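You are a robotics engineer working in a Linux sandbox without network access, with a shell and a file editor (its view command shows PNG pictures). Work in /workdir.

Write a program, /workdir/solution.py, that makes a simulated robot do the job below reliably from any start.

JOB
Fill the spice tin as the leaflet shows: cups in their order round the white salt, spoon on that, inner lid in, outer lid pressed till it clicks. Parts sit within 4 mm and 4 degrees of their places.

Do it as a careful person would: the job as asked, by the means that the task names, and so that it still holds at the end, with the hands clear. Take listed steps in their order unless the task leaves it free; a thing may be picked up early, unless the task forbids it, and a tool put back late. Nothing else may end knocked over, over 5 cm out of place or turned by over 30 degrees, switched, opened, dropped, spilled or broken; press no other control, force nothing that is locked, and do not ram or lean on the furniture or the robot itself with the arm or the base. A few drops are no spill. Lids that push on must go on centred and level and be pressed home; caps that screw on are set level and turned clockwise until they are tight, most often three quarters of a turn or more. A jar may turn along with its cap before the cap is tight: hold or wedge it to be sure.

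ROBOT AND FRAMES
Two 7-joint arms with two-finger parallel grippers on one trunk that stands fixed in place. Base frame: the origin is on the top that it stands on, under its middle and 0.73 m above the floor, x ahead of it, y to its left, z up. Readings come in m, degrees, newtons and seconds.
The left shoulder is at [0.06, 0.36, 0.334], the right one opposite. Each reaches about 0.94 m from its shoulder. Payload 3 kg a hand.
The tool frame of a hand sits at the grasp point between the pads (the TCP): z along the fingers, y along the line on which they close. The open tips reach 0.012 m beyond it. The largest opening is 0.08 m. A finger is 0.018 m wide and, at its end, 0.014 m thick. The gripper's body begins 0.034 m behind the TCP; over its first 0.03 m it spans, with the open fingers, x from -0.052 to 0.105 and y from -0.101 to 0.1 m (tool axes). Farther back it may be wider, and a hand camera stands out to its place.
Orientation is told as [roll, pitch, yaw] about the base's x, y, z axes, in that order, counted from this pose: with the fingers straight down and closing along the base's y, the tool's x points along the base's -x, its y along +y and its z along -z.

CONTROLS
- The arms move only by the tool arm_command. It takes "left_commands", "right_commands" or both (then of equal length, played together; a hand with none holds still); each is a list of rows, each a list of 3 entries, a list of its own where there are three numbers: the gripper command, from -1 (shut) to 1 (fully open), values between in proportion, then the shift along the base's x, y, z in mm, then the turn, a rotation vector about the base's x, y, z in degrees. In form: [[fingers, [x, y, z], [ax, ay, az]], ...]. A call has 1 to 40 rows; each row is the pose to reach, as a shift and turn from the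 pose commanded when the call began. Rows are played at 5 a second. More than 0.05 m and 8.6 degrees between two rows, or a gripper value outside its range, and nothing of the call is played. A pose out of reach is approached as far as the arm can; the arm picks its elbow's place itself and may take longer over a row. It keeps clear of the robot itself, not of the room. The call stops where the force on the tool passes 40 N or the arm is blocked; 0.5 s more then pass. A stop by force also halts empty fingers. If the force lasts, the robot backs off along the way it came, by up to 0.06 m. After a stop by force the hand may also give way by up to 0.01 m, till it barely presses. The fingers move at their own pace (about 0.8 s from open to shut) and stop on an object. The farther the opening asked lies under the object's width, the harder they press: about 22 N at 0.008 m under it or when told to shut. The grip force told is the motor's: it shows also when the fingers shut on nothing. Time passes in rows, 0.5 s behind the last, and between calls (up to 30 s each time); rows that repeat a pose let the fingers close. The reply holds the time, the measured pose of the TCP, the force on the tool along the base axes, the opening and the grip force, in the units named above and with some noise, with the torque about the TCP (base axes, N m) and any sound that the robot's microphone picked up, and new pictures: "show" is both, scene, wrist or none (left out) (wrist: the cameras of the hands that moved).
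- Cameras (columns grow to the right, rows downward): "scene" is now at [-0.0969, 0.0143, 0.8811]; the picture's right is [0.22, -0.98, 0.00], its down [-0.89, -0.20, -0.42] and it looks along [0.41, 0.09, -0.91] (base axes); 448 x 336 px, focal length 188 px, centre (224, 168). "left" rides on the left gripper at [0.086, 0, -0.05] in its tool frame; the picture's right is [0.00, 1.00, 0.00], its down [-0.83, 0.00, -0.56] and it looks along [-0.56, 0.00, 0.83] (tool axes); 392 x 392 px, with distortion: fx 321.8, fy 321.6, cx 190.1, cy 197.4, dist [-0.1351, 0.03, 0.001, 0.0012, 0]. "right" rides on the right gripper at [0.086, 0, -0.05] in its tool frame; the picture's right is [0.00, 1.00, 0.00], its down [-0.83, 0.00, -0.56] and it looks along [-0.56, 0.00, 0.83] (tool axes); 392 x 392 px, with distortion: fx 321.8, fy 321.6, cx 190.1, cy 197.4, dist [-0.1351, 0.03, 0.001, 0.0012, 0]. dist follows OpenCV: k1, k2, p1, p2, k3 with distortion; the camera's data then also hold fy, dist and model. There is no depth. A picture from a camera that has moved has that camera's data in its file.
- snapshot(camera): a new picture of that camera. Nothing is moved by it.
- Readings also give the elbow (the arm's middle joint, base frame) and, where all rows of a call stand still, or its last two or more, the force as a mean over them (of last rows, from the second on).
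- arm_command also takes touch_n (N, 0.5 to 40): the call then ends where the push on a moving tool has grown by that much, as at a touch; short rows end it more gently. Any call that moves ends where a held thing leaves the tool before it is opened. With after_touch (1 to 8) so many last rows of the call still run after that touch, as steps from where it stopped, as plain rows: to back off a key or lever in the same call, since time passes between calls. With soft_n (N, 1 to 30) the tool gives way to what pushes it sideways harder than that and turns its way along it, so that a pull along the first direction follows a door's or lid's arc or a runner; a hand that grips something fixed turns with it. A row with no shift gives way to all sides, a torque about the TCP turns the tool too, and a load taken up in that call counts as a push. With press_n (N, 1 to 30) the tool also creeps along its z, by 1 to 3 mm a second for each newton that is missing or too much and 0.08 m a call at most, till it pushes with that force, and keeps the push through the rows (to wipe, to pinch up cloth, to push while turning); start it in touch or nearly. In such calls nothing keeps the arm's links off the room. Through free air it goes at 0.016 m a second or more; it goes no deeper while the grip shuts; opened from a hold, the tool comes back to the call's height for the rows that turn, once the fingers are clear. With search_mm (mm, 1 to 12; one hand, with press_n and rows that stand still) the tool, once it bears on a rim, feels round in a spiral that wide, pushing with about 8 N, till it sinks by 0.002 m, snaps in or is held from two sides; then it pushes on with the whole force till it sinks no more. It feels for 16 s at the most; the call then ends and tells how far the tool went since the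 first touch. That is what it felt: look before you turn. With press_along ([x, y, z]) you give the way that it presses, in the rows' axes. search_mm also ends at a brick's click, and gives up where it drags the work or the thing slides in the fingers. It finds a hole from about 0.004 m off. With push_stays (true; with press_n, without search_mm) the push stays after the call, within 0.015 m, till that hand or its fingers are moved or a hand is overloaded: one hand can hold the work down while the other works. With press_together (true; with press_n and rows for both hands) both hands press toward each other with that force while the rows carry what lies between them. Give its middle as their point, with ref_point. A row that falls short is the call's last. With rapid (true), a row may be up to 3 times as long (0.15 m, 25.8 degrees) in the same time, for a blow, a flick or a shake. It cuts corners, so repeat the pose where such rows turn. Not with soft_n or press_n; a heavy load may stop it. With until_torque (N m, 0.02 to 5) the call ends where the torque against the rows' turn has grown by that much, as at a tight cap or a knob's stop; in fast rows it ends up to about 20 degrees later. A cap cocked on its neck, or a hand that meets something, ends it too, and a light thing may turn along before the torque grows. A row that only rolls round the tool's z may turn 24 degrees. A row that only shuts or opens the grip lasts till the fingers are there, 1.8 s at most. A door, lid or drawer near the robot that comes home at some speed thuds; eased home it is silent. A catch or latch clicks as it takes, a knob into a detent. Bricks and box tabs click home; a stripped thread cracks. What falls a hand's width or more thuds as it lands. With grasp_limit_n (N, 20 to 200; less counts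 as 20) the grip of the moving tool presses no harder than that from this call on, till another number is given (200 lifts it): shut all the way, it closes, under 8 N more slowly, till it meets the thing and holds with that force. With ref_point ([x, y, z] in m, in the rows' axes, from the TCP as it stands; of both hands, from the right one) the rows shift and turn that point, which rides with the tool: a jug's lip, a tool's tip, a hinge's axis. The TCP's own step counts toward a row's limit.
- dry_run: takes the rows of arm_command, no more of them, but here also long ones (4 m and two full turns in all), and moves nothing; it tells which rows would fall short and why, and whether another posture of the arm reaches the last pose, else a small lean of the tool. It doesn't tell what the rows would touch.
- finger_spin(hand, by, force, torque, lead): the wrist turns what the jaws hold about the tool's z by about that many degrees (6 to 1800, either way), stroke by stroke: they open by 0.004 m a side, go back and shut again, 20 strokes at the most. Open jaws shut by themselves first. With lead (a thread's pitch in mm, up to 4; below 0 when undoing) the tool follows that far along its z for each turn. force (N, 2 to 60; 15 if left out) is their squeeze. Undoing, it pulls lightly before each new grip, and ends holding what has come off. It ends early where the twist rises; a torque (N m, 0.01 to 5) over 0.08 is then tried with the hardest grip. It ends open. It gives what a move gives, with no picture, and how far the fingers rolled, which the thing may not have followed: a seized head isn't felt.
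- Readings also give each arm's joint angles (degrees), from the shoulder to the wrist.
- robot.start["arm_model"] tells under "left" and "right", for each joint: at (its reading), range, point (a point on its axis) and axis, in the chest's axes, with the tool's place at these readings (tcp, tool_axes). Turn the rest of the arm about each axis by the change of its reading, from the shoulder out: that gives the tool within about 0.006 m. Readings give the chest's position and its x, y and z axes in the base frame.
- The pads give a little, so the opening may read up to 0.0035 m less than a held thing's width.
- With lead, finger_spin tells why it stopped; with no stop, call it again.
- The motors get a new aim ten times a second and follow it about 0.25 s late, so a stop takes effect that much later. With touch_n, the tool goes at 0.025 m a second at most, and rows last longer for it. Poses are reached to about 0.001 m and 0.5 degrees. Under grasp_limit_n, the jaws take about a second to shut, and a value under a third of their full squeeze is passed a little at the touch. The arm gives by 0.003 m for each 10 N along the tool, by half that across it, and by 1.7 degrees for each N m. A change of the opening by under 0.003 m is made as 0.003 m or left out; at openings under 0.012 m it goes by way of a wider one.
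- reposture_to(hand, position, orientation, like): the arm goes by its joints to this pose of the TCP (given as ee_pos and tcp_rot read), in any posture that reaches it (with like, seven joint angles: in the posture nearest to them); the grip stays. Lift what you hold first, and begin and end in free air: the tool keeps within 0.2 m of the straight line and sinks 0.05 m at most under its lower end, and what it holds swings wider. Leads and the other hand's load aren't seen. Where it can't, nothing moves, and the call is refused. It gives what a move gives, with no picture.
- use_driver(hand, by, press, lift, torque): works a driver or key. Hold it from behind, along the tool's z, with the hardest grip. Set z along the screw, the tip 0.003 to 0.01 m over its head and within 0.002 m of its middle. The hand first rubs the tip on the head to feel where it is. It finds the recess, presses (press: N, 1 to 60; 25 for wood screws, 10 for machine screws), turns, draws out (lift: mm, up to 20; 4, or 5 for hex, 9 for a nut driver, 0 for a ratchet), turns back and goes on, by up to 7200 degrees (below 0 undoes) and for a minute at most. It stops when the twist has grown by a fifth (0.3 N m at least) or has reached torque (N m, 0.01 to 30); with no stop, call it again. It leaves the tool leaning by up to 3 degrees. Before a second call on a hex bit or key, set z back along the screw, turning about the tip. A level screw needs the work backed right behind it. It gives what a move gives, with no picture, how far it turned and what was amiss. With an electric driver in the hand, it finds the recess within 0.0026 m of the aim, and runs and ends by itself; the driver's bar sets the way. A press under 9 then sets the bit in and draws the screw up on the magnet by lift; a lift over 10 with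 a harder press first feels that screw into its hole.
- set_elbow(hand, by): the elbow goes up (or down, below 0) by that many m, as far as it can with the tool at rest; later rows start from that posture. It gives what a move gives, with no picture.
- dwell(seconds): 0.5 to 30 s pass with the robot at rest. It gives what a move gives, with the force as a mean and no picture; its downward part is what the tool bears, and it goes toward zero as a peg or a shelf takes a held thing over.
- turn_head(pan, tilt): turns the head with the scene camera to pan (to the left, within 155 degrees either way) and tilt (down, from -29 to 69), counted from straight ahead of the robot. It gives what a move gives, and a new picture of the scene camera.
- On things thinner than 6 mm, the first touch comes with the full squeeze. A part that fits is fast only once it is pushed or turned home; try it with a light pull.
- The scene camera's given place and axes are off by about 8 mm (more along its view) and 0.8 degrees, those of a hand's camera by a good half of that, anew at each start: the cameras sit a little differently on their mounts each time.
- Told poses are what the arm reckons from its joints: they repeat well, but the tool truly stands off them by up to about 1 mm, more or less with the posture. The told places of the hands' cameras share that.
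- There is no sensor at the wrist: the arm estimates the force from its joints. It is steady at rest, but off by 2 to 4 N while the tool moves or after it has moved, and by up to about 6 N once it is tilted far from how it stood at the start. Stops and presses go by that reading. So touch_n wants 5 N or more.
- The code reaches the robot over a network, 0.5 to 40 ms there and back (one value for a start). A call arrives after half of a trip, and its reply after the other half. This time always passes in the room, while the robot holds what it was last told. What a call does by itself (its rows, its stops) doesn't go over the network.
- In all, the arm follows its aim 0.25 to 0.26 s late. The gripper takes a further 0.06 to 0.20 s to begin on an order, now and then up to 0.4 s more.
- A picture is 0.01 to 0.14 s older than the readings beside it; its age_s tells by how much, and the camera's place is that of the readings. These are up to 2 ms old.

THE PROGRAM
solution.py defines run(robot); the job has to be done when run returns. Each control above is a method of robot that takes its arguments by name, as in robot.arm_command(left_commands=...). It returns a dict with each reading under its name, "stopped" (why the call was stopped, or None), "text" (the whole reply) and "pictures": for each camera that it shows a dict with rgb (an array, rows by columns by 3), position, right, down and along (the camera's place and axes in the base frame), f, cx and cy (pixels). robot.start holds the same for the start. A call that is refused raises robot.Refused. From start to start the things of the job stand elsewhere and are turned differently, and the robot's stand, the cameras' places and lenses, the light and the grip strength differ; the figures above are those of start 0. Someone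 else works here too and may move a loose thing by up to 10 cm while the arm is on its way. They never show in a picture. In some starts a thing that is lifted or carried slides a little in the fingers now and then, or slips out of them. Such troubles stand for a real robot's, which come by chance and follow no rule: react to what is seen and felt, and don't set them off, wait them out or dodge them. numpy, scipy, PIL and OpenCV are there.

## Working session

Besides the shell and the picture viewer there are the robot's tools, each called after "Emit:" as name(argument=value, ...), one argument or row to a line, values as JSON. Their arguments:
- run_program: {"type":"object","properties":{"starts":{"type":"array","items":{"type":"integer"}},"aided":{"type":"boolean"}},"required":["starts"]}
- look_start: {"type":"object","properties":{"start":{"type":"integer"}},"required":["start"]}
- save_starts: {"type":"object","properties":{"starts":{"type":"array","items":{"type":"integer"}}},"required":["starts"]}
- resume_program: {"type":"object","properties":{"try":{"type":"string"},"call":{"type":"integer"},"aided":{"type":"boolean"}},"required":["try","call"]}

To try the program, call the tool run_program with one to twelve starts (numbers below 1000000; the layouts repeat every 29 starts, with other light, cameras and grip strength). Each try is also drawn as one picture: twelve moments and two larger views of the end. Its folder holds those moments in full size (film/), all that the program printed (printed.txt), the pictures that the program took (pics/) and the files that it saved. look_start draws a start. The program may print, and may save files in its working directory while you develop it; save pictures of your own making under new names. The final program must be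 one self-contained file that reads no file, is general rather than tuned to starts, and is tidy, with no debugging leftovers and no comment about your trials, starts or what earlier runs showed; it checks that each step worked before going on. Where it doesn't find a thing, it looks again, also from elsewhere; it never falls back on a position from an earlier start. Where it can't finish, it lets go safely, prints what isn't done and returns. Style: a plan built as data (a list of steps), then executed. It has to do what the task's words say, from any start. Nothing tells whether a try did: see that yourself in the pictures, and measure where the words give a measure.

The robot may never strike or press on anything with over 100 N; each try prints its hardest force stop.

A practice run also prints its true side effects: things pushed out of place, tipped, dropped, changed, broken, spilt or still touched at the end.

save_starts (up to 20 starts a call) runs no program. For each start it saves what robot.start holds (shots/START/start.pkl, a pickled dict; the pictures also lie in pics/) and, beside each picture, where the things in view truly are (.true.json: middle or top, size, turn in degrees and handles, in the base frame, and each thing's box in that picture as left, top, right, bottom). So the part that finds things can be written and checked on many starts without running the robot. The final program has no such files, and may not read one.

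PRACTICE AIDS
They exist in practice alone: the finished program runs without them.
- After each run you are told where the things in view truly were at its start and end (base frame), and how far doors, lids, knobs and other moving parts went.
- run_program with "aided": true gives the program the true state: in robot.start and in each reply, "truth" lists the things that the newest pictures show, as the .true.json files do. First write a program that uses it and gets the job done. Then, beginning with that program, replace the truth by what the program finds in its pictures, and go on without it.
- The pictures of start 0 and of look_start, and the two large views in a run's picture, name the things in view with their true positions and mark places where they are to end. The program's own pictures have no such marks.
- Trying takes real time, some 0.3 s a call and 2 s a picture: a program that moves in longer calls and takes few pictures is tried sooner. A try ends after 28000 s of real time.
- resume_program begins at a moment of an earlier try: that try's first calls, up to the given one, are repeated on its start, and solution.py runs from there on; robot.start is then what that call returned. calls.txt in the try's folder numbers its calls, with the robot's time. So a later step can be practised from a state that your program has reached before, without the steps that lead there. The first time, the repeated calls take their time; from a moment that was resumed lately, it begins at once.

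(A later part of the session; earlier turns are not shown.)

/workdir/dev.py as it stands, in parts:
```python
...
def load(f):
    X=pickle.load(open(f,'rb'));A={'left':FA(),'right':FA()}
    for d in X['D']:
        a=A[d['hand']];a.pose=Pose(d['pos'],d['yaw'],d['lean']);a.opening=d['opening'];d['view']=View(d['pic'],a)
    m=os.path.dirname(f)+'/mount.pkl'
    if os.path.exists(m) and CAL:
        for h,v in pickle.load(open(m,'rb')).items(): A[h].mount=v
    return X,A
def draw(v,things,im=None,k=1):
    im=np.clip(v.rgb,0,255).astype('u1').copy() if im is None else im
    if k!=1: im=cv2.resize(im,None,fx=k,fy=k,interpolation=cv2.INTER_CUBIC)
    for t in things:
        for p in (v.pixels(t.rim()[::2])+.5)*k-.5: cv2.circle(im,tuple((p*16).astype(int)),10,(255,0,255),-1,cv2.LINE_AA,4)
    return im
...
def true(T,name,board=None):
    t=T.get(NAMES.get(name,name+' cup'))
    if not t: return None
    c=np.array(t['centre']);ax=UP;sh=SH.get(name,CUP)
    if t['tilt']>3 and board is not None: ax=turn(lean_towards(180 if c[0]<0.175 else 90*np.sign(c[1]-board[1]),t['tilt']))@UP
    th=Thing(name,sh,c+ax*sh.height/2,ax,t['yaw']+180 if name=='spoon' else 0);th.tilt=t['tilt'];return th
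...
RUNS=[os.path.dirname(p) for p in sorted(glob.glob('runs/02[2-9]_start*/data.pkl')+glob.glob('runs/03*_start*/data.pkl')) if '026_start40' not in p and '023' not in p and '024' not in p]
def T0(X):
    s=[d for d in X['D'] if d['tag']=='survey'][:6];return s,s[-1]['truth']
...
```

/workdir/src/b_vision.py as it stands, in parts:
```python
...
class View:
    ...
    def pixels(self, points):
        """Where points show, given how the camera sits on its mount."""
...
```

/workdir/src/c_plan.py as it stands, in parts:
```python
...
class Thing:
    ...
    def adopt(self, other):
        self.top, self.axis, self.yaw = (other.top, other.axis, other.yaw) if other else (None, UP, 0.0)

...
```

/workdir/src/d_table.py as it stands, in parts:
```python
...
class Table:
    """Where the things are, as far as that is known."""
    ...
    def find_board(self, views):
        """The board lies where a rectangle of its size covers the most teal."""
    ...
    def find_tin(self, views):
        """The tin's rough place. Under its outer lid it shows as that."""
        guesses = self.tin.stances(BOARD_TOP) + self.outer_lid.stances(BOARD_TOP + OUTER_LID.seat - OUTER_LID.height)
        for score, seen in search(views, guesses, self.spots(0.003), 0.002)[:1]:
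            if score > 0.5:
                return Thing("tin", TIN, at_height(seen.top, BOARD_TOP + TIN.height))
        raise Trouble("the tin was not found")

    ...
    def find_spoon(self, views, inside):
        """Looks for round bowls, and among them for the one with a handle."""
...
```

```bash
cd /workdir; cat src/c_plan.py; cat src/b_vision.py
```

```text
# ---------------------------------------------------------------- things and grips

def circle(radius, depth):
    return radius * spokes(96) - depth * UP


def polygon(corners, depth):
    """Evenly spaced points round a closed chain of corners."""
    chain = np.array([[x, y, -depth] for x, y in [*corners, corners[0]]])
    way = np.cumsum([0, *np.linalg.norm(np.diff(chain, axis=0), axis=1)])
    return np.stack([np.interp(np.linspace(0, way[-1], 96, endpoint=False), way, column) for column in chain.T], -1)


# Outline: (radius, depth under the top) of each step of a thing. Stretch: how far that is drawn out to both ends.
# Rim: points round the edge that shows in pictures, counterclockwise. Seat: height of its top over the tin's foot.
Shape = namedtuple("Shape", "height outline rim seat stretch", defaults=[None, 0.0])
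BOARD = Shape(BOARD_TOP, [(0.0, 0.0)], polygon(BOARD_HALF * [[1, 1], [-1, 1], [-1, -1], [1, -1]], 0.0))
TIN = Shape(0.070, [(0.0875, 0.0)], circle(0.087, 0.001))
CUP = Shape(0.038, [(0.027, 0.0)], circle(0.0269, 0.0017), 0.042)
BOWL, BOWL_OFFSET = Shape(0.010, [(0.010, 0.0)], circle(0.01, 0.001)), 0.012
SPOON = Shape(0.010, BOWL.outline,
              polygon([*(BOWL.rim[np.arange(-40, 41), :2] + [BOWL_OFFSET, 0]), (-0.022, 0.004), (-0.022, -0.004)], 0.002),
              0.034, BOWL_OFFSET)
REST = Shape(0.008, [(0.007, 0.0)], None, None, 0.020)
INNER_LID = Shape(0.021, [(0.082, 0.018), (0.011, 0.0)], circle(0.082, 0.018), 0.063)
OUTER_LID = Shape(0.037, [(0.0915, 0.023), (0.016, 0.0)], circle(0.0909, 0.027), 0.098)

# The motions that a fit may give to a thing.
SLIDE, SPIN, ROCK, FLOAT = (np.eye(6)[rows] for rows in ([0, 1], [0, 1, 5], [0, 1, 3, 4], [0, 1, 2]))


class Thing:
    """A thing: the middle of its top (None while it is not found), its axis and its turn about that."""

    def __init__(self, name, shape, top=None, axis=UP, yaw=0.0):
        self.name, self.shape = name, shape
        self.top, self.axis, self.yaw = top, axis, yaw

    def adopt(self, other):
        self.top, self.axis, self.yaw = (other.top, other.axis, other.yaw) if other else (None, UP, 0.0)

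    def frame(self):
        return turn(lean_of(self.axis)) @ turn(self.yaw * UP)

    def rim(self):
        return self.top + self.shape.rim @ self.frame().T

    def span(self):
        return self.shape.outline[0][0] + self.shape.stretch

    def foot(self):
        """Points round the thing's underside."""
        return self.top + (self.span() * spokes(24) - self.shape.height * UP) @ self.frame().T

    def distance(self, points):
        """How far each point stays from the thing."""
        local = (points - self.top) @ self.frame()
        radial = np.hypot(np.maximum(np.abs(local[:, 0]) - self.shape.stretch, 0), local[:, 1])
        return np.min([np.maximum(radial - radius, local[:, 2] + depth) for radius, depth in self.shape.outline], axis=0)

    def rise(self, axis):
        """The height of the top over the lowest point, with such an axis."""
        return self.shape.height * axis[2] + self.shape.outline[0][0] * np.hypot(*axis[:2])

    def stances(self, floor, tilts=(0,)):
        """The thing at the origin, resting on a floor and tipped to all sides by these tilts."""
        axes = [turn(lean_towards(side, angle)) @ UP for angle in tilts for side in range(0, 360, 45 if angle else 360)]
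        return [Thing(self.name, self.shape, (floor + self.rise(axis)) * UP, axis) for axis in axes]

    def shifted(self, shift):
        return Thing(self.name, self.shape, self.top + shift, self.axis, self.yaw)

    def moved(self, motion):
        """The thing shifted (mm), rocked on its floor about x and y, and turned about its axis."""
        axis = turn([motion[3], motion[4], 0]) @ self.axis
        top = self.top + 0.001 * motion[:3] + (self.rise(axis) - self.rise(self.axis)) * UP
        return Thing(self.name, self.shape, top, axis, self.yaw + motion[5])

    def freedom(self):
        return SPIN if self.shape.stretch else ROCK if tilt(self.axis) > 1 else SLIDE


# Approach, hold, release: openings to ask for. Size: the openings that tell of a good hold.
# Depth: of the fingertips under the part's top. Along: of the grip from the spoon's middle, towards its bowl.
# Yaws: the turns that suit the spoon, from its own. Leans: of the tool from the part's axis.
Grip = namedtuple("Grip", "approach hold release size depth along yaws leans")
INSIDE_CUP = Grip(0.0, 0.022, 0.0125, (0.017, 0.0210), 0.0114, 0.0, None, [0])
ROUND_CUP = Grip(0.072, 0.0, 0.068, (0.048, 0.058), 0.016, 0.0, None, [0, -22, -11, 11, 22, 31, 38, 44, 50, 56, 62])
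SPOON_HANDLE = Grip(0.025, 0.0, 0.0115, (0.004, 0.0095), 0.008, -0.0065, [0, 180], [0])
SPOON_ENDS = Grip(0.06, 0.0, 0.056, (0.038, 0.047), 0.0085, 0.0, [90, -90], [0, 10, 20, 27, 34, 41, 48])
INNER_KNOB = Grip(0.042, 0.0, 0.034, (0.017, 0.025), 0.0155, 0.0, None, [0, 10, 20, 28])
OUTER_KNOB = Grip(0.052, 0.0, 0.046, (0.025, 0.035), 0.0215, 0.0, None, [0, 10, 20, 28, 35, 42, 49])


def grasp_pose(thing, grip, yaw, lean):
    """The tool pose for a grip, leaned about the line on which the jaws close."""
    tip = 0.012 * np.cos(np.radians(lean)) + 0.009 * abs(np.sin(np.radians(lean)))
    rot = turn(lean_of(thing.axis)) @ Pose(thing.top, yaw, lean_towards(yaw, lean)).rot
    return Pose.of(thing.top + (tip - grip.depth) * thing.axis + grip.along * heading(thing.yaw), rot, yaw)


def carried(pose, thing, place, swing=0.0):
    """The tool pose that stands a thing, now held at a pose, upright at a place."""
    change = turn(swing * UP) @ turn(-lean_of(thing.axis))
    return Pose.of(place + change @ (pose.pos - thing.top), change @ pose.rot, pose.yaw + swing)


def lifted(pose):
    return pose.shifted(0.03 * UP).backed(0.03)


def block(xs, ys, zs):
    sides = [np.linspace(low, high, int((high - low) / 0.016) + 2) for low, high in (xs, ys, zs)]
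    return np.stack(np.meshgrid(*sides), -1).reshape(-1, 3)


def finger_points(opening):
    """Points of both fingers, in the tool's axes."""
    half = opening / 2
    finger = np.vstack([block((-0.009, 0.009), (half, half + 0.0145), (-0.008, 0.012)),
                        block((-0.01, 0.01), (half, half + 0.02), (-0.02, -0.02)),
                        block((-0.011, 0.011), (half, half + 0.027), (-0.033, -0.033))])
    return np.vstack([finger, finger * [1, -1, 1]])


NO_POINTS = np.zeros((0, 3))
# The gripper's body, the box on its back, the camera and the wrist.
HAND_POINTS = np.vstack([block((-0.024, 0.024), (-0.103, 0.103), (-0.066, -0.034)),
                         block((-0.053, -0.03), (-0.02, 0.02), (-0.08, -0.044)),
                         block((0.04, 0.106), (-0.018, 0.018), (-0.044, -0.044)),
                         block((-0.065, 0.065), (-0.103, 0.103), (-0.105, -0.105)),
                         block((-0.055, -0.055), (-0.055, 0.055), (-0.26, -0.12))])

# ---------------------------------------------------------------- seeing

class View:
    """A picture, balanced on the board's colour, with the geometry of its camera."""

    def __init__(self, picture, arm=None):
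        self.arm = arm
        self.told_pos = np.array(picture["position"], float)
        self.told_axes = np.array([picture[key] for key in ("right", "down", "along")], float).T
        self.focal = np.array([picture["f"], picture.get("fy", picture["f"])])
        self.middle = np.array([picture["cx"], picture["cy"]])
        self.dist = np.array(picture.get("dist", np.zeros(5)), float)
        rgb = cv2.GaussianBlur(picture["rgb"].astype(np.float32), (0, 0), 0.6)
        red, green, blue = np.moveaxis(rgb, -1, 0)
        self.teal = (green > 1.22 * red + 2) & (blue > 1.08 * red) & (blue < 1.35 * green)
        self.rgb = rgb * (TEAL / np.median(rgb[self.teal], axis=0)) if self.teal.mean() > 0.02 else rgb
        slope = np.tensordot([1j, 1], np.gradient(np.log(self.rgb + 12), axis=(0, 1)), 1)
        doubled = (slope * slope).sum(-1)
        self.slopes = np.dstack([doubled.real, doubled.imag, (np.abs(slope) ** 2).sum(-1)]).astype(np.float32)
        self.clear = np.ones(rgb.shape[:2], np.uint8)
        if arm:
            self.hide_fingers(arm)

    def hide_fingers(self, arm):
        for side in (-1, 1):
            for inner, outer, low, high in ((-0.002, 0.018, 0.015, -0.014), (0.002, 0.034, -0.008, -0.036)):
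                corners = [(x, side * (arm.opening / 2 + y), z)
                           for x in (-0.012, 0.012) for y in (inner, outer) for z in (low, high)]
                pixels = self.pixels(arm.pose.pos + corners @ arm.pose.axes.T)
                cv2.fillConvexPoly(self.clear, cv2.convexHull(np.clip(pixels, -500, 900).astype(np.int32)), 0)

    def into(self, tin):
        """The same view, of only what shows through the tin's opening."""
        view = copy(self)
        opening = tin.top + 0.98 * (tin.rim() - tin.top)
        view.clear = self.clear & cv2.fillConvexPoly(0 * self.clear, self.pixels(opening).round().astype(np.int32), 1)
        return view

    def pixels(self, points):
        """Where points show, given how the camera sits on its mount."""
        mount = self.arm.mount if self.arm else np.zeros(6)
        local = (points - self.told_pos - self.told_axes @ mount[:3]) @ (self.told_axes @ turn(mount[3:]))
        x, y = (np.clip(local[..., k] / np.maximum(local[..., 2], 1e-3), -1.6, 1.6) for k in (0, 1))
        k1, k2, p1, p2, k3 = self.dist
        r2 = x * x + y * y
        radial = 1 + r2 * (k1 + r2 * (k2 + r2 * k3))
        bent = (x * radial + 2 * p1 * x * y + p2 * (r2 + 2 * x * x), y * radial + p1 * (r2 + 2 * y * y) + 2 * p2 * x * y)
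        return np.stack(bent, -1) * self.focal + self.middle - 0.5

    def read(self, pixels, image):
        """An image's values at a two-dimensional array of pixels, and which of these are in sight."""
        pixels = pixels.astype(np.float32)
        return (cv2.remap(image.astype(np.float32), pixels, None, cv2.INTER_LINEAR),
                cv2.remap(self.clear, pixels, None, cv2.INTER_NEAREST) > 0)

    def edges(self, blur):
        """At each pixel, how clear an edge is near, as a vector at twice the angle of its normal."""
        slopes = cv2.GaussianBlur(self.slopes, (0, 0), blur)
        return slopes[..., :2] / (slopes[..., 2:] + 0.004)

    def grain(self, point):
        """The length that one pixel covers at a point."""
        return np.linalg.norm(point - self.told_pos) / self.focal[0]


def match(views, rim, shifts, slack):
    """How well the edges in the views follow a rim at each of its shifts: 1 at best."""
    total, count = np.zeros((2, len(shifts)))
    for view in views:
        middles = rim.mean(0) + shifts
        near = np.flatnonzero((np.abs(view.pixels(middles) - view.middle) < 1.15 * view.middle).all(-1))
        if len(near):
            edges = view.edges(slack / view.grain(middles[near].mean(0)))
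            for part in np.array_split(near, len(near) // 4000 + 1):
                pixels = view.pixels(shifts[part, None] + rim)
                edge, seen = view.read(pixels, edges)
                along = (np.roll(pixels, 1, 1) - np.roll(pixels, -1, 1)) @ [1, 1j]
                total[part] -= ((edge @ [1, 1j] * along.conj() / (along + 1e-9)).real * seen).sum(1)
                count[part] += seen.sum(1)
    return total / np.maximum(count, 0.7 * len(rim))


def search(views, guesses, shifts, slack=0.0012):
    """Tries guesses of a thing's pose, level ones by preference, at each shift of a grid.

    Returns the local bests as (score, thing), the best first.
    """
    scores = np.array([match(views, guess.rim()[::3], shifts.reshape(-1, 3), slack) - 0.15 * np.hypot(*guess.axis[:2])
                       for guess in guesses]).reshape(-1, *shifts.shape[:2])
    best = scores.max(0)
    tops = np.argwhere((best == maximum_filter(best, 9)) & (best > 0.1))
    found = [(best[i, j], guesses[scores[:, i, j].argmax()].shifted(shifts[i, j])) for i, j in tops]
    return sorted(found, key=lambda entry: -entry[0])


def trace(view, thing, band):
    """Follows the outermost clear edge in a band round a thing's rim.

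    Returns a function that tells by how many pixels that edge misses the rim of the thing in another pose.
    """
    pixels = view.pixels(thing.rim())
    along = np.roll(pixels, -1, 0) - np.roll(pixels, 1, 0)
    normals = along[:, ::-1] * [-1, 1] / (np.linalg.norm(along, axis=1, keepdims=True) + 1e-9)
    reach = int(4 * max(band / view.grain(thing.top), 1.5)) + 4
    offsets = np.arange(reach, -reach - 1, -1) / 4
    colours, seen = view.read(pixels[:, None] + offsets[:, None] * normals[:, None], view.rgb)
    slope = 4 * np.linalg.norm(gaussian_filter1d(colours, 1.5, axis=1, order=1, mode="nearest"), axis=-1)
    inner = slope[:, 1:-1]
    crest = (inner > slope[:, :-2]) & (inner >= slope[:, 2:]) & (inner > np.maximum(4, 0.3 * slope.max(1, keepdims=True)))
    kept = seen.all(1) & crest.any(1)
    edge = (pixels + offsets[1 + crest.argmax(1), None] * normals)[kept]
    return lambda other: ((edge - view.pixels(other.rim()[kept])) * normals[kept]).sum(1)


def fit(views, thing, freedom, bands=(0.003, 0.002, 0.0012, 0.001)):
    """Fits a thing's rim to the edges by the motions that it is free to make, and counts the rim points on them."""
    for band in bands:
        traces = [trace(view, thing, band) for view in views]

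        def misses(v):
            moved = thing.moved(v[1:] @ freedom)
            return np.concatenate([miss(moved) - v[0] for miss in traces] + [3 * v[:1], 0.1 * v[1:]])

        best = least_squares(misses, np.zeros(1 + len(freedom)), loss="cauchy", f_scale=0.6)
        thing = thing.moved(best.x[1:] @ freedom)
    return thing, (np.abs(best.fun[:-len(best.x)]) < 0.9).sum() / len(thing.shape.rim)


def refine(views, guess, span=0.004, slack=0.0008):
    """The thing as it shows near a guess, or None."""
    for score, near in search(views, [guess], grid(0, span, span, 0.001), slack)[:1]:
        thing, share = fit(views, near, near.freedom())
        if score > 0.35 and share > 0.3:
            return thing
    return None


def calibrate(arm, views, tin):
    """Solves for the camera's seat on its mount from views of the tin's rim. Returns the tin, or None."""
    traces = []
    for view in views:
        guesses = [tin.shifted(rise * UP) for rise in np.arange(-0.018, 0.019, 0.003)]
        for _, guess in search([view], guesses, grid(0, 0.024, 0.024, 0.002), 0.0015)[:1]:
            seen, share = fit([view], guess, FLOAT)
            if share > 0.45:
                traces.append(trace(view, seen, 0.0015))
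    if len(traces) < 4:
        return None

    def misses(v):
        arm.mount = v[:6] * [0.001, 0.001, 0.001, 1, 1, 1]
        return np.concatenate([miss(tin.moved(v[6:8] @ SLIDE)) - v[8] for miss in traces] + [v[:3] / 4, v[3:6] / 0.3, 3 * v[8:]])

    best = least_squares(misses, least_squares(misses, np.zeros(9)).x, loss="cauchy", f_scale=0.8)
    return tin.moved(best.x[6:8] @ SLIDE) if np.median(np.abs(misses(best.x))) < 1.2 else None


def spice_misses(views, cup):
    """How unlike each spice the inside of a cup looks."""
    points = cup.top + np.multiply.outer([0.2, 0.4, 0.6], cup.rim()[::4] - cup.top)
    samples = np.vstack([rgb[seen] for rgb, seen in (view.read(view.pixels(points), view.rgb) for view in views)])
    rgb = np.median(samples, axis=0) if len(samples) else TEAL
    tint, brightness = (rgb[:2] + 3) / (rgb.sum() + 9), max(rgb.sum() / TEAL.sum(), 0.25)
    return [np.linalg.norm([*(tint - colour[:2]), 0.05 * np.log(brightness / colour[2])]) for colour in SPICE_COLOURS.values()]
```

```bash
cd /workdir; cat src/d_table.py
```

```text
# ---------------------------------------------------------------- the table

class Table:
    """Where the things are, as far as that is known."""

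    def __init__(self):
        self.board, self.tin = Thing("board", BOARD), Thing("tin", TIN)
        self.cups = [Thing(name, CUP) for name in CUP_BEARINGS]
        self.spoon, self.rest = Thing("spoon", SPOON), Thing("spoon rest", REST)
        self.inner_lid, self.outer_lid = Thing("inner lid", INNER_LID), Thing("outer lid", OUTER_LID)
        self.parts = self.cups + [self.spoon, self.inner_lid, self.outer_lid]

    def place_of(self, part):
        place = self.tin.top + (part.shape.seat - TIN.height) * UP
        slot = CUP_BEARINGS.get(part.name)
        return place if slot is None else place + CUP_CIRCLE * heading(slot)

    def in_tin(self, part):
        return part.top is not None and self.tin.top is not None and gap(part.top, self.tin.top) < 0.075

    def in_place(self, part):
        if not self.in_tin(part):
            return False
        miss = part.top - self.place_of(part)
        turned = abs(wrap(part.yaw - SPOON_BEARING)) if part.shape is SPOON else 0
        return np.hypot(*miss[:2]) < 0.003 and abs(miss[2]) < 0.003 and tilt(part.axis) < 3 and turned < 3

    def move_tin(self, seen):
        """Takes over a new sighting of the tin; what is in it goes along."""
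        for part in filter(self.in_tin, self.parts):
            part.top = part.top + seen.top - self.tin.top
        self.tin.adopt(seen)

    def things(self, but=None):
        """The things that may be in the way of handling a part."""
        things = self.parts + [self.tin]
        if but is None or but.shape is not SPOON or but.top[2] < BOARD_TOP + SPOON.height + REST.height / 2:
            things.append(self.rest)
        return [thing for thing in things if thing.top is not None and (but is None or thing.name != but.name)]

    def room(self, poses, tips, part=None):
        """The least distance to anything but the part from the hand, with these further points, at these poses."""
        points = np.vstack([pose.pos + np.vstack([HAND_POINTS, tips]) @ pose.axes.T for pose in poses])
        lowest = min((pose.pos + HAND_POINTS @ pose.axes.T)[:, 2].min() for pose in poses)
        x, y, z = (points - at_height(self.board.top, 0)).T
        leaflet = np.maximum((z - LEAFLET_SLOPE * (x - BOARD_HALF[0])) / np.hypot(1, LEAFLET_SLOPE),
                             np.abs(y) - LEAFLET_HALF_WIDTH)
        return min([leaflet.min(), 0.008 + lowest - BOARD_TOP] + [thing.distance(points).min() for thing in self.things(part)])

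    def floored(self, points):
        """Points brought to the height of what a small thing would stand on there."""
        on_board = (np.abs((points - self.board.top) @ self.board.frame())[..., :2] < BOARD_HALF + 0.009).all(-1)
        in_tin = np.linalg.norm((points - self.tin.top)[..., :2], axis=-1) < 0.075
        return points * [1, 1, 0] + (BOARD_TOP * on_board + (CUP.seat - CUP.height) * in_tin)[..., None] * UP

    def spots(self, step):
        """A grid over the board and the table round it, up to the leaflet."""
        return grid(at_height(self.board.top, 0) - [0.04, 0, 0], BOARD_HALF[0] + 0.05, BOARD_HALF[1] + 0.11, step)

    # Finding the things in pictures

    def find_board(self, views):
        """The board lies where a rectangle of its size covers the most teal."""
        points = grid(np.array([0.35, 0, BOARD_TOP]), 0.4, 0.75, 0.005)
        teal = np.max([np.multiply(*view.read(view.pixels(points), view.teal)) for view in views], axis=0)
        cover = cv2.blur(teal, tuple(int(side) + 1 for side in BOARD_HALF[::-1] / 0.0025), borderType=cv2.BORDER_CONSTANT)
        if cover.max() < 0.3:
            raise Trouble("the board was not found")
        guess = Thing("board", BOARD, points[cover > 0.997 * cover.max()].mean(0))
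        self.board.adopt(fit(views, guess, SPIN, (0.015, 0.008, 0.004))[0])

    def find_tin(self, views):
        """The tin's rough place. Under its outer lid it shows as that."""
        guesses = self.tin.stances(BOARD_TOP) + self.outer_lid.stances(BOARD_TOP + OUTER_LID.seat - OUTER_LID.height)
        for score, seen in search(views, guesses, self.spots(0.003), 0.002)[:1]:
            if score > 0.5:
                return Thing("tin", TIN, at_height(seen.top, BOARD_TOP + TIN.height))
        raise Trouble("the tin was not found")

    def find_lid(self, lid, views):
        """Looks for a lid that lies flat or over the board's edge, then for one that leans on something."""
        seat = BOARD_TOP + lid.shape.seat - lid.shape.height
        flat = lid.stances(BOARD_TOP) + lid.stances(0, (0, 6)) + lid.stances(seat)
        leaning = [guess for floor in (BOARD_TOP, BOARD_TOP + CUP.seat, self.tin.top[2])
                   for guess in lid.stances(floor, (0, 8, 16, 25, 35))]
        rival = self.outer_lid.top if lid is self.inner_lid else None
        for guesses in (flat, leaning):
            for score, guess in search(views, guesses, self.spots(0.003), 0.0015):
                mistaken = (gap(guess.top, self.tin.top) < 0.05 and guess.top[2] < self.place_of(lid)[2] - 0.003
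                            or rival is not None and gap(guess.top, rival) < 0.03)
                seen = refine(views, guess) if score > 0.5 and not mistaken else None
                if seen:
                    return seen
        return None

    def find_cups(self, views, inside):
        """Finds the cups round the tin and in it, and tells them apart by their spices."""
        guesses, found = self.cups[0].stances(0, (0, 22)), []
        for pictures, spots in ((views, self.spots(0.0025)), (inside, grid(self.tin.top, 0.065, 0.065, 0.002))):
            found += [(score, cup, pictures) for score, cup in search(pictures, guesses, self.floored(spots))
                      if score > 0.45 and (gap(cup.top, self.tin.top) < 0.1) == (pictures is inside)]
        cups, costs = [], []
        for score, cup, pictures in sorted(found, key=lambda entry: -entry[0]):
            misses = np.array(spice_misses(pictures, cup))
            if misses.min() < 0.06 and all(gap(cup.top, other.top) > 0.045 for other in cups):
                cups.append(refine(pictures, cup) or cup)
                costs.append(misses + 0.15 * (1 - score))
        table = np.vstack([*costs, np.full((len(self.cups), len(self.cups)), 0.13)]).T
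        for cup, pick in zip(self.cups, linear_sum_assignment(table)[1]):
            cup.adopt(cups[pick] if pick < len(cups) else None)

    def find_spoon(self, views, inside):
        """Looks for round bowls, and among them for the one with a handle."""
        bowl = Thing("bowl", BOWL)
        guesses = [Thing("spoon", SPOON, -BOWL_OFFSET * heading(yaw), UP, yaw) for yaw in range(0, 360, 8)]
        found = []
        for pictures, spots, floors in ((views, self.spots(0.002), (0, REST.height)),
                                        (inside, grid(self.tin.top, 0.08, 0.08, 0.001), (0.02, CUP.height))):
            bowls = search(pictures, [guess for floor in floors for guess in bowl.stances(floor)], self.floored(spots))[:40]
            for score, guess in search(pictures, guesses, np.array([[seen.top for _, seen in bowls]]))[:1] if bowls else []:
                found.append((score, guess, pictures))
        score, guess, pictures = max(found, key=lambda entry: entry[0], default=(0, None, None))
        return refine(pictures, guess) if score > 0.45 else None

    def recognise(self, parts, views, inside):
        """Finds these parts anew. Inside: the views that look into the tin."""
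        for lid in (self.outer_lid, self.inner_lid):
            if lid in parts:
                lid.adopt(self.find_lid(lid, views))
        if self.cups[0] in parts:
            self.find_cups(views, inside)
        if self.spoon in parts:
            self.spoon.adopt(self.find_spoon(views, inside))
            if self.rest.top is None and self.spoon.top is not None and not self.in_tin(self.spoon):
                self.rest.adopt(self.spoon.shifted(-SPOON.height * UP))

    def sight(self, view, part):
        """The part as one view shows it near where it should be, or None."""
        if self.in_tin(part) and part.top[2] < self.tin.top[2]:
            view = view.into(self.tin)
        elif part.shape is CUP:
            for _, guess in search([view], part.stances(0, (0, 22)), self.floored(grid(part.top, 0.012, 0.012, 0.0015)))[:1]:
                return refine([view], guess)
        return refine([view], part, 0.012)

    def tin_stands(self, view):
        """Whether the tin and the cups in it show where they should."""
        shifts = grid(0, 0.012, 0.012, 0.001).reshape(-1, 3)
        marks = [self.tin] + [cup for cup in self.cups if self.in_place(cup)]
        scores = sum(match([view], mark.rim()[::3], shifts, 0.0008) for mark in marks)
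        return scores.max() > 0.15 and np.linalg.norm(shifts[scores.argmax()]) < 0.0045
```

```bash
cd /workdir; cat src/d_job.py
```

```text
# ---------------------------------------------------------------- the job

Move = namedtuple("Move", "arm grip yaw lean")
Hold = namedtuple("Hold", "part grip origin seen_at")
Step = namedtuple("Step", "stage part grip rough_grip press")


class Job:
    """What is known of the table, and the steps that work on it."""

    def __init__(self, robot):
        self.robot = robot
        self.left, self.right = self.arms = Arm(robot, "left"), Arm(robot, "right")
        self.board = None
        self.tin = Thing("tin", TIN)
        self.cups = [Thing(name, CUP) for name in CUP_BEARINGS]
        self.spoon, self.rest = Thing("spoon", SPOON), Thing("spoon rest", REST)
        self.inner_lid, self.outer_lid = Thing("inner lid", INNER_LID), Thing("outer lid", OUTER_LID)
        self.parts = self.cups + [self.spoon, self.inner_lid, self.outer_lid]
        self.clicked = False

    # Where things belong

    def place_of(self, part):
        place = self.tin.top + (part.shape.seat - TIN.height) * UP
        slot = CUP_BEARINGS.get(part.name)
        return place if slot is None else place + CUP_CIRCLE * heading(slot)

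    def in_tin(self, part):
        return part.top is not None and gap(part.top, self.tin.top) < 0.075

    def in_place(self, part):
        if part.top is None:
            return False
        miss = part.top - self.place_of(part)
        turned = abs(wrap(part.yaw - SPOON_BEARING)) if part is self.spoon else 0
        return np.hypot(*miss[:2]) < 0.003 and abs(miss[2]) < 0.004 and tilt(part.axis) < 4 and turned < 3.5

    def done(self, step):
        return self.in_place(step.part) and (self.clicked or not step.press)

    # Choosing a move

    def park(self, arm):
        if arm is self.left:
            park = Pose([0.3, 0.7, 0.24], 45)
        else:
            park = Pose([0.62, min(-0.36, (0.1 if self.board is None else self.board[1]) - 0.43), 0.29])
        if gap(arm.aim.pos, park.pos) > 0.01:
            arm.travel(park)

    def use(self, arm):
        self.park(self.right if arm is self.left else self.left)
        return arm

    def others(self, part):
        """The things that may be in the way of handling a part."""
        things = self.parts + [self.tin]
        if part is None or part.shape is not SPOON or part.top[2] < BOARD_TOP + SPOON.height + REST.height / 2:
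            things.append(self.rest)
        return [thing for thing in things if thing.top is not None and not (part and thing.name == part.name)]

    def room(self, poses, tips, part):
        """The least distance to anything but the part from the hand, with these further points, at these poses."""
        points = np.vstack([pose.pos + np.vstack([HAND_POINTS, tips]) @ pose.axes.T for pose in poses])
        lowest = min((pose.pos + HAND_POINTS @ pose.axes.T)[:, 2].min() for pose in poses)
        beyond = points - self.board
        leaflet = np.maximum((beyond[:, 2] - LEAFLET_SLOPE * (beyond[:, 0] - BOARD_HALF[0])) / np.hypot(1, LEAFLET_SLOPE),
                             np.abs(beyond[:, 1]) - LEAFLET_HALF_WIDTH)
        return min([leaflet.min(), 0.008 + lowest - BOARD_TOP] + [thing.distance(points).min() for thing in self.others(part)])

    def moves(self, arm, part, grip, margin):
        """The ways to take a part that keep a margin to other things, the plainest first."""
        found = []
        outward = arm.outward(part.top)
        fingers = NO_POINTS if self.in_tin(part) else finger_points(max(grip.approach, grip.size[1]))
        yaws = outward + np.arange(-90, 91, 15) if grip.yaws is None else part.yaw + np.array(grip.yaws)
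        if part.shape is CUP and 0.025 < gap(part.top, self.tin.top) < 0.075:
            yaws = bearing(part.top - self.tin.top) + np.array([0, 180])
        for yaw in wrap(yaws, outward):
            for lean in grip.leans:
                pose = grasp_pose(part, grip, yaw, lean)
                if not arm.suits(pose):
                    continue
                room = self.room([pose, pose.backed(HOVER / 2), pose.backed(HOVER)], fingers, part)
                if room >= margin:
                    cost = np.linalg.norm(pose.lean) + 0.08 * abs(yaw - outward) - 600 * min(room, 0.02)
                    found.append((cost, Move(arm, grip, yaw, lean)))
        return [move for _, move in sorted(found, key=lambda entry: entry[0])]

    def choose(self, arm, part, grip, margin, goal_for):
        """The first move that the arm can follow from taking the part to setting it down, and that last pose."""
        for move in self.moves(arm, part, grip, margin)[:16]:
            pose = grasp_pose(part, grip, move.yaw, move.lean)
            goal = goal_for(pose)
            if goal is None:
                continue
            self.use(arm).stand_over(part.top)
            stops = (arm.route(arm.aim, pose.backed(HOVER)) + [pose, lifted(pose)]
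                     + arm.route(lifted(pose), goal.shifted(0.05 * UP)) + [goal, goal.backed(HOVER)])
            if arm.can_follow(stops):
                return move, goal
        return None, None

    def tin_goal(self, part, arm, pose):
        """The tool pose that sets a part in its place."""
        place = self.place_of(part)
        outward = arm.outward(place)
        slot = CUP_BEARINGS.get(part.name)
        if part.shape is SPOON:
            swings = [wrap(SPOON_BEARING - part.yaw + pose.yaw, outward) - pose.yaw]
            place = place + 0.0012 * heading(SPOON_BEARING)
        elif slot is not None:
            swings = sorted(wrap(np.array([slot, slot + 180]), outward) - pose.yaw, key=lambda s: abs(s + pose.yaw - outward))
        else:
            swings = outward - pose.yaw + np.array([0, -40, 40, -80, 80])
        goals = (carried(pose, part, place, swing) for swing in swings)
        return next((goal for goal in goals if arm.suits(goal) and self.room([goal], NO_POINTS, part) > 0), None)

    def free_goal(self, step, margin, arm, pose):
        """The tool pose that sets a part down on the board, at a spot from which it can go into the tin."""
        part, found = step.part, []
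        others = [thing for thing in self.others(None) if thing is not part]
        for spot in grid(self.board, *(BOARD_HALF - part.span() - 0.02), 0.028).reshape(-1, 3):
            place = at_height(spot, BOARD_TOP + part.shape.height)
            free = min(gap(place, thing.top) - thing.span() for thing in others) - part.span()
            if free < 0.02 or not 0.34 < arm.reach(place) < 0.6 or spot[0] > self.board[0] + 0.1:
                continue
            for swing in arm.outward(place) - pose.yaw + np.array([0, -45, 45, -85, 85]):
                goal = carried(pose, part, place, swing)
                if arm.suits(goal) and arm.suits(goal.backed(HOVER)):
                    room = self.room([goal, goal.backed(HOVER / 2)], finger_points(step.rough_grip.approach), part)
                    if room >= margin:
                        score = min(room, 0.02) + 0.3 * min(free, 0.06) - 0.02 * gap(place, part.top) - 0.00003 * abs(swing)
                        found.append((score, goal, Thing(part.name, part.shape, place, UP, part.yaw + swing)))
        for _, goal, moved in sorted(found, key=lambda entry: -entry[0])[:60]:
            if any(self.tin_goal(moved, hand, grasp_pose(moved, step.grip, move.yaw, move.lean))
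                   for hand in self.arms for move in self.moves(hand, moved, step.grip, 0.004)):
                return goal
        return None

    # Taking and setting down

    def take(self, part, move):
        arm, grip = move.arm, move.grip
        if not arm.calibrated:
            self.calibrate(arm)
            arm.stand_over(part.top)
        arm.width = min(grip.approach, grip.release) if self.in_tin(part) else grip.approach
        arm.travel(grasp_pose(part, grip, move.yaw, move.lean).backed(HOVER))
        self.confirm(part, arm)
        pose = grasp_pose(part, grip, move.yaw, move.lean)
        touched = arm.feel(pose.backed(0.04), 0.005)
        self.confirm_near(part, arm)
        if (touched or arm.feel(pose)) and np.linalg.norm(arm.pose.pos - pose.pos) > 0.003:
            raise Trouble(f"the hand met something on its way to the {part.name}")
        arm.set_jaws(grip.hold)
        arm.held = Hold(part, grip, pose, arm.pose)
        self.check_hold(arm)
        self.note_hold(part, arm)
        arm.move(arm.aim.shifted(0.015 * UP), lifted(pose))
        self.check_hold(arm)

    def check_hold(self, arm):
        """Checks that the part is still in the fingers, and moves it along with them."""
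        part, before = arm.held.part, arm.held.seen_at
        if not arm.holds():
            raise Trouble(f"the {part.name} is not in the fingers")
        change = arm.pose.rot @ before.rot.T
        part.top, part.axis = arm.pose.pos + change @ (part.top - before.pos), change @ part.axis
        part.yaw = bearing(change @ heading(part.yaw))
        arm.held = arm.held._replace(seen_at=arm.pose)

    def carry(self, arm, goal):
        """Carries the held part to a pose, no higher than it has to go."""
        part = arm.held.part
        tips = np.vstack([finger_points(arm.opening), (part.foot() - arm.pose.pos) @ arm.pose.axes])
        for height in np.linspace(0.07, TRAVEL_HEIGHT, 11):
            route = arm.route(arm.aim, goal, height)
            if self.room(arm.path(route[:2], 0.02, 10)[1:], tips, part) > 0.012:
                break
        arm.move(*route)
        self.check_hold(arm)

    def set_down(self, arm, goal):
        """Lowers the held part till it rests; tells whether that is as low as the goal."""
        if not arm.feel(goal.shifted(0.005 * UP)):
            arm.feel(goal.shifted(-0.006 * UP), 0.001)
        self.check_hold(arm)
        return arm.pose.pos[2] < goal.pos[2] + 0.003

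    def seat(self, arm, goal):
        """Lowers the held part into its place. Where it lands on a rim, it is tried a little to each side."""
        for nudge in [np.zeros(3)] + [size * heading(60 * k + size * 25000) for size in (0.0012, 0.0024) for k in range(6)]:
            target = goal.shifted(nudge)
            if nudge.any():
                above = arm.pose.pos[2] + 0.004
                arm.move(arm.aim.at(at_height(arm.aim.pos, above)), target.at(at_height(target.pos, above)))
            if self.set_down(arm, target):
                return
        raise Trouble(f"the {arm.held.part.name} does not go down into its place")

    def press_home(self, arm, goal):
        """Sets the held lid on its rim and presses it down till it clicks."""
        snaps = arm.snaps
        if not arm.feel(goal.shifted(0.012 * UP)):
            arm.feel(goal, 0.001)
        for force in (12, 20, 30):
            arm.play([arm.aim] * 10, press_n=force, press_along=[0, 0, -1])
            self.check_hold(arm)
            self.clicked = arm.snaps > snaps
            if self.clicked:
                return
        raise Trouble("the outer lid did not click")

    def let_go(self, arm):
        arm.set_jaws(arm.held.grip.release)
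        arm.held = None
        clear = arm.aim.shifted(0.012 * UP)
        arm.play(arm.path([clear], 0.004, 2))
        arm.move(clear.backed(HOVER - 0.012))

    def set_out(self, arm, step, margin):
        """Moves a part to a free spot on the board; tells whether there was a way to."""
        part, grip = step.part, step.rough_grip
        move, goal = self.choose(arm, part, grip, margin, lambda pose: self.free_goal(step, margin, arm, pose))
        if move is None:
            return False
        pose = grasp_pose(part, grip, move.yaw, move.lean)
        place = goal.pos + goal.rot @ pose.rot.T @ (part.top - pose.pos)
        self.take(part, move)
        self.carry(arm, goal.shifted(0.03 * UP))
        self.see_held(part, arm)
        self.set_down(arm, goal)
        self.let_go(arm)
        part.top, part.axis = place, UP
        self.see_again(part, arm)
        return True

    def put_in(self, arm, step):
        """Takes a part and sets it in its place; tells whether there was a way to."""
        part = step.part
        move, goal = self.choose(arm, part, step.grip, 0.002, lambda pose: self.tin_goal(part, arm, pose))
        if move is None:
            return False
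        self.take(part, move)
        self.carry(arm, goal.shifted((self.tin.top[2] + 0.016 + part.shape.height - self.place_of(part)[2]) * UP))
        self.see_held(part, arm)
        self.confirm(self.tin, arm)
        goal = self.tin_goal(part, arm, arm.pose)
        if goal is None:
            raise Trouble(f"the {part.name} lies askew in the fingers")
        arm.move(goal.at(at_height(goal.pos, arm.aim.pos[2])))
        (self.press_home if step.press else self.seat)(arm, goal)
        self.let_go(arm)
        self.see_again(part, arm)
        if not self.in_place(part):
            raise Trouble(f"the {part.name} does not sit in its place")
        return True

    def advance(self, steps):
        """Works on the first step that has a clear way: with the left arm and with ample room, if that can be.

        A part that leans or can't be taken from above where it is goes to a free spot first.
        """
        for arm in self.arms:
            for margin in (0.012, 0.003):
                for step in steps:
                    level = tilt(step.part.axis) < 4
                    if level and self.put_in(arm, step):
                        return
                    if (not level or step.rough_grip is not step.grip) and self.set_out(arm, step, margin):
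                        self.put_in(arm, step)
                        return
        raise Trouble("there is no clear way to the " + steps[0].part.name)

    def make_safe(self):
        """Puts back what is still held and takes the hands up."""
        for arm in self.arms:
            if arm.holds():
                origin = arm.held.origin
                try:
                    if gap(arm.pose.pos, origin.pos) > 0.01:
                        arm.move(*arm.route(arm.aim, lifted(origin)), origin.shifted(0.015 * UP))
                except Trouble as trouble:
                    print("Setting down where it is:", trouble)
                if arm.holds():
                    arm.feel(arm.aim.at(at_height(arm.aim.pos, 0.012)))
            if arm.held:
                self.let_go(arm)
            elif arm.aim.pos[2] < 0.12:
                arm.move(arm.aim.backed(HOVER))


def build_plan(job):
    """The steps in their order. Within a stage, a step that has no clear way waits for the others."""
    return [Step(1, cup, INSIDE_CUP, ROUND_CUP, False) for cup in job.cups] + [
        Step(2, job.spoon, SPOON_HANDLE, SPOON_ENDS, False),
        Step(3, job.inner_lid, INNER_KNOB, INNER_KNOB, False),
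        Step(4, job.outer_lid, OUTER_KNOB, OUTER_KNOB, True)]


def run(robot):
    job = Job(robot)
    plan = build_plan(job)
    job.prepare()
    troubles = 0
    for stage in sorted({step.stage for step in plan}):
        while troubles < 4:
            steps = [step for step in plan if step.stage == stage and not job.done(step)]
            if not steps:
                job.inspect_tin()
                break
            try:
                job.advance(steps)
            except Trouble as trouble:
                print("Trouble:", trouble)
                troubles += 1
                job.make_safe()
                job.survey()
    for arm in job.arms:
        job.park(arm)
    print("Not done:", [step.part.name for step in plan if not job.done(step)])
```

```bash
cd /workdir; cat aided.py; cat spy.py; cat dev.py; cat v12.py; cat ed.py
```

```text
# ---- practice only
import pickle
exec(SPY)
D=[];TRUTH={}
NAMES={'tin':'spice tin','spoon':'spice spoon','inner lid':'inner lid','outer lid':'glass-topped lid','spoon rest':'spoon rest'}
def note(*a): open('log.txt','a').write(' '.join(str(x) for x in a)+'\n')
def snap(job,a,tag,name=None):
    r=a.robot.snapshot(camera=a.name)
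    TRUTH.update({t['name']:t for t in r['truth']})
    D.append(dict(tag=tag,name=name,hand=a.name,pic=r['pictures'][a.name],pos=a.pose.pos,yaw=a.pose.yaw,lean=a.pose.lean,opening=a.opening,truth=dict(TRUTH),n=a.robot.n,seen=[t['name'] for t in r['truth']]))
def tell(job,th):
    t=TRUTH.get(NAMES.get(th.name,th.name+' cup'))
    if not t: return
    c=np.array(t['centre']);th.axis=UP
    if t['tilt']>3:
        d=c-job.board
        th.axis=turn(lean_towards(180 if c[0]<0.175 else 90*np.sign(d[1]),t['tilt']))@UP
    th.top=c+th.axis*th.shape.height/2
    th.yaw=t['yaw']+180
class Aided(Job):
    def prepare(s):
        TRUTH.update({t['name']:t for t in s.robot.start['truth']})
        for a in s.arms: s.park(a)
        r=s.robot.snapshot(camera='scene');TRUTH.update({t['name']:t for t in r['truth']});s.scene=r['pictures']['scene'];SC.append(s.scene)
        s.board=at_height(TRUTH['teal styling board']['centre'],0) if 'teal styling board' in TRUTH else at_height(TRUTH['inner lid']['centre'],0)+[-0.092,0.192,0]
        s.survey()
        s.calibrate(s.left)
    def calibrate(s,a):
        s.use(a);c=s.tin.top;az=a.outward(c);a.width=0.08;a.stand_over(c);a.calibrated=True
        for dy,back,lean,off in((-70,0.10,0,0.0),(-35,0.17,10,0.02),(0,0.07,25,0),(0,0.17,10,-0.03),(35,0.13,20,-0.03),(70,0.12,0,0.02)):
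            p=Pose(c+off*heading(az+dy+90),az+dy,lean_towards(az+dy,lean)).backed(back)
            if a.can_follow(a.route(a.aim,p)): a.travel(p);snap(s,a,'calib')
            else: note('no calib',a.name,dy,back,lean)
    def survey(s):
        a=s.use(s.left);a.width=0.08;y=s.board[1]
        for p in [Pose([0.40,y+dy,0.29],0,lean_towards(0,40)) for dy in (0.40,0.27,0.14,0.01)]+[Pose([0.41,y-0.05,0.29],-70),Pose([0.29,y-0.07,0.29],-95)]:
            if a.can_follow(a.route(a.aim,p)): a.travel(p);snap(s,a,'survey')
            else: note('no survey',p.pos)
        for th in s.parts+[s.tin,s.rest]: tell(s,th)
    def inspect_tin(s):
        a=s.right if gap(s.left.aim.pos,[0.3,0.7])<0.02 else s.left;c=s.tin.top;az=a.outward(c);a.width=0.08
        for dy in (0,-45,45):
            p=Pose(c+[0,0,0.11]+0.035*heading(az+dy),az+dy,lean_towards(az+dy,34))
            if a.suits(p) and s.room([p],finger_points(0.08),None)>0.01 and a.can_follow(a.route(a.aim,p)): a.travel(p);snap(s,a,'top');break
        else: note('no top')
    def diff(s,tag,th,a):
        old=th.top;oa=th.axis;snap(s,a,tag,th.name);tell(s,th)
        note(a.robot.n,tag,th.name,a.name,(1000*(th.top-old)).round(1),'tilt',round(tilt(th.axis)),'yaw',round(th.yaw) if th is s.spoon else '', 'miss',(1000*(th.top-s.place_of(th))).round(1) if tag=='again' and s.in_tin(th) else '')
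        return np.linalg.norm(th.top-old),old,oa
    def confirm(s,th,a):
        if s.diff('confirm',th,a)[0]>0.01: raise Trouble(th.name+' moved')
    def confirm_near(s,th,a):
        if s.diff('near',th,a)[0]>0.005: raise Trouble(th.name+' moved')
    def note_hold(s,th,a): s.diff('hold',th,a)
    def see_held(s,th,a):
        d,old,oa=s.diff('held',th,a);big=tilt(th.axis)>3;th.axis=oa
        if d<0.002 or big: th.top=old
    def see_again(s,th,a): s.diff('again',th,a);tell(s,s.tin)
    def take(s,part,move):
        note('TAKE',part.name,move.arm.name,'yaw',round(move.yaw),'lean',move.lean,'hold',move.grip.size);Job.take(s,part,move)
Job0=Job;run0=run;SC=[]
Aided.take0=Job0.take
def _take(s,part,move):
    note('TAKE',part.name,move.arm.name,'yaw',round(move.yaw),'lean',move.lean,'hold',move.grip.size);Job0.take(s,part,move)
Aided.take=_take
Job=Aided
def run(robot):
    try: run0(Spy(robot))
    finally: pickle.dump(dict(start=SC[0] if SC else None,D=D),open('data.pkl','wb'))
class Spy:
    def __init__(s,r): s.r=r;s.start=r.start;s.Refused=r.Refused;s.n=0;s.f=open('spy.txt','w')
    def __getattr__(s,k):
        def g(**a):
            o=getattr(s.r,k)(**a);s.n+=1
            std=('time','left_','right_','chest','head pan','right joints','left joints','stops so far')
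            hands=[h for h in('left','right') if h+'_commands' in a or a.get('camera')==h]
            h=hands[0] if hands else 'left'
            s.f.write(f"{s.n} {k} {h} { {x:y for x,y in a.items() if 'commands' not in x} } t={o.get('time')} {o.get(h+'_ee_pos')} {o.get(h+'_tcp_rot')} o={o.get(h+'_opening')} F={o.get(h+'_force')} E={o.get(h+'_elbow')} J={o.get(h+'_joint angles')} "+' | '.join(l for l in o['text'].split('\n') if not l.startswith(std))[:400]+'\n');s.f.flush()
            return o
        return g
import pickle;exec(open('src/0_head.py').read());exec(open('src/a_motion.py').read());exec(open('src/b_vision.py').read());exec(open('src/c_plan.py').read());exec(open('src/d_table.py').read())
from dv import sheet
np.set_printoptions(precision=2,suppress=True,linewidth=160)
class FA:
    def __init__(s): s.mount=np.zeros(6)
def load(f):
    X=pickle.load(open(f,'rb'));A={'left':FA(),'right':FA()}
    for d in X['D']:
        a=A[d['hand']];a.pose=Pose(d['pos'],d['yaw'],d['lean']);a.opening=d['opening'];d['view']=View(d['pic'],a)
    m=os.path.dirname(f)+'/mount.pkl'
    if os.path.exists(m) and CAL:
        for h,v in pickle.load(open(m,'rb')).items(): A[h].mount=v
    return X,A
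def draw(v,things,im=None,k=1):
    im=np.clip(v.rgb,0,255).astype('u1').copy() if im is None else im
    if k!=1: im=cv2.resize(im,None,fx=k,fy=k,interpolation=cv2.INTER_CUBIC)
    for t in things:
        for p in (v.pixels(t.rim()[::2])+.5)*k-.5: cv2.circle(im,tuple((p*16).astype(int)),10,(255,0,255),-1,cv2.LINE_AA,4)
    return im
SH={'tin':TIN,'spoon':SPOON,'inner lid':INNER_LID,'outer lid':OUTER_LID}
NAMES={'tin':'spice tin','spoon':'spice spoon','inner lid':'inner lid','outer lid':'glass-topped lid'}
def true(T,name,board=None):
    t=T.get(NAMES.get(name,name+' cup'))
    if not t: return None
    c=np.array(t['centre']);ax=UP;sh=SH.get(name,CUP)
    if t['tilt']>3 and board is not None: ax=turn(lean_towards(180 if c[0]<0.175 else 90*np.sign(c[1]-board[1]),t['tilt']))@UP
    th=Thing(name,sh,c+ax*sh.height/2,ax,t['yaw']+180 if name=='spoon' else 0);th.tilt=t['tilt'];return th
import glob,os,time
RUNS=[os.path.dirname(p) for p in sorted(glob.glob('runs/02[2-9]_start*/data.pkl')+glob.glob('runs/03*_start*/data.pkl')) if '026_start40' not in p and '023' not in p and '024' not in p]
def T0(X):
    s=[d for d in X['D'] if d['tag']=='survey'][:6];return s,s[-1]['truth']
EPS=0.004;CAL=True
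from dev import *
from multiprocessing import Pool
import sys
def one(r):
    X,A=load(r+'/data.pkl');S,T=T0(X);V=[d['view'] for d in S];t0=time.time()
    tb=Table();tb.find_board([View(X['start'])]);b0=tb.board.top;tb.find_board(V);tb.tin.adopt(tb.find_tin(V));b=tb.board.top
    o=''
    if 'teal styling board' in T: c=T['teal styling board'];o+=f"b{((b0-c['centre'])*1000)[:2]}{((b-c['centre'])*1000)[:2]}{tb.board.yaw-c['yaw']-90:.1f}"
    C=[d['view'] for d in X['D'] if d['tag']=='calib'][2:3]
    tb.recognise(tb.parts,V,[v.into(tb.tin) for v in C])
    for p in [tb.tin]+tb.parts:
        t=true(T,p.name,b)
        if p.top is None: o+=f' {p.name} MISSING';continue
        if t is None: continue
        e=(p.top-t.top)*1000;da=np.degrees(np.arccos(np.clip(p.axis@t.axis,-1,1)));dy=wrap(p.yaw-t.yaw)
        if abs(e).max()>4 or da>5 or abs(dy)>3: o+=f" {p.name} {e} t{t.tilt}/{tilt(p.axis):.0f} da{da:.0f} dy{dy:.0f};"
    return f"{r[5:]:12s} {o} {time.time()-t0:.0f}s"
np.set_printoptions(precision=0)
for o in Pool(2).imap(one,[r for r in RUNS if len(sys.argv)<2 or any(k in r for k in sys.argv[1:])]): print(o,flush=True)
def sub(f,a,b):
    s=open(f).read();assert a in s,a;open(f,'w').write(s.replace(a,b))
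```

```bash
cd /workdir; cat dv.py; cat > v13.py <<'E'
from dev import *
import sys
r=RUNS[int(sys.argv[1])];X,A=load(r+'/data.pkl');S,T=T0(X);V=[d['view'] for d in S]
tb=Table();tb.find_board(V);tb.tin.adopt(tb.find_tin(V));b=tb.board.top
t=true(T,'spoon',b);print(T['spice spoon'])
s=tb.find_spoon(V,[])
print(s.top,s.yaw,t.top,t.yaw)
ims=[]
for v in V:
    p=v.pixels(t.top)
    if (p>20).all() and (p<370).all():
        for th in (t,s):
            im=draw(v,[th],k=5);x,y=(p*5).astype(int);ims.append(cv2.copyMakeBorder(im,200,200,200,200,0)[y:y+400,x:x+400])
cv2.imwrite('/tmp/o.png',np.hstack([np.vstack(ims[i:i+2]) for i in range(0,len(ims),2)])[...,::-1])
E
OMP_NUM_THREADS=1 python3 v13.py 3
```

```text
import pickle,numpy as np,sys
from PIL import Image,ImageDraw
def sheet(ims,cols,out='/tmp/m.png',scale=1.0,tags=None):
    ims=[Image.fromarray(np.clip(i,0,255).astype('u1')).convert('RGB') for i in ims]
    ims=[i.resize((int(i.width*scale),int(i.height*scale)),Image.BICUBIC) for i in ims]
    w=max(i.width for i in ims);h=max(i.height for i in ims)
    M=Image.new('RGB',(w*cols,h*((len(ims)+cols-1)//cols)))
    for k,i in enumerate(ims):
        if tags: ImageDraw.Draw(i).text((2,2),str(tags[k]),fill=(255,255,0))
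        M.paste(i,(k%cols*w,k//cols*h))
    M.save(out)
{'name': 'spice spoon', 'centre': [0.251, 0.405, 0.025], 'size': [0.044, 0.02, 0.01], 'yaw': -90.0, 'tilt': 0, 'foot_top_z': [0.02, 0.03]}
[0.25 0.41 0.03] 97.04603569943984 [0.25 0.41 0.03] 90.0
```

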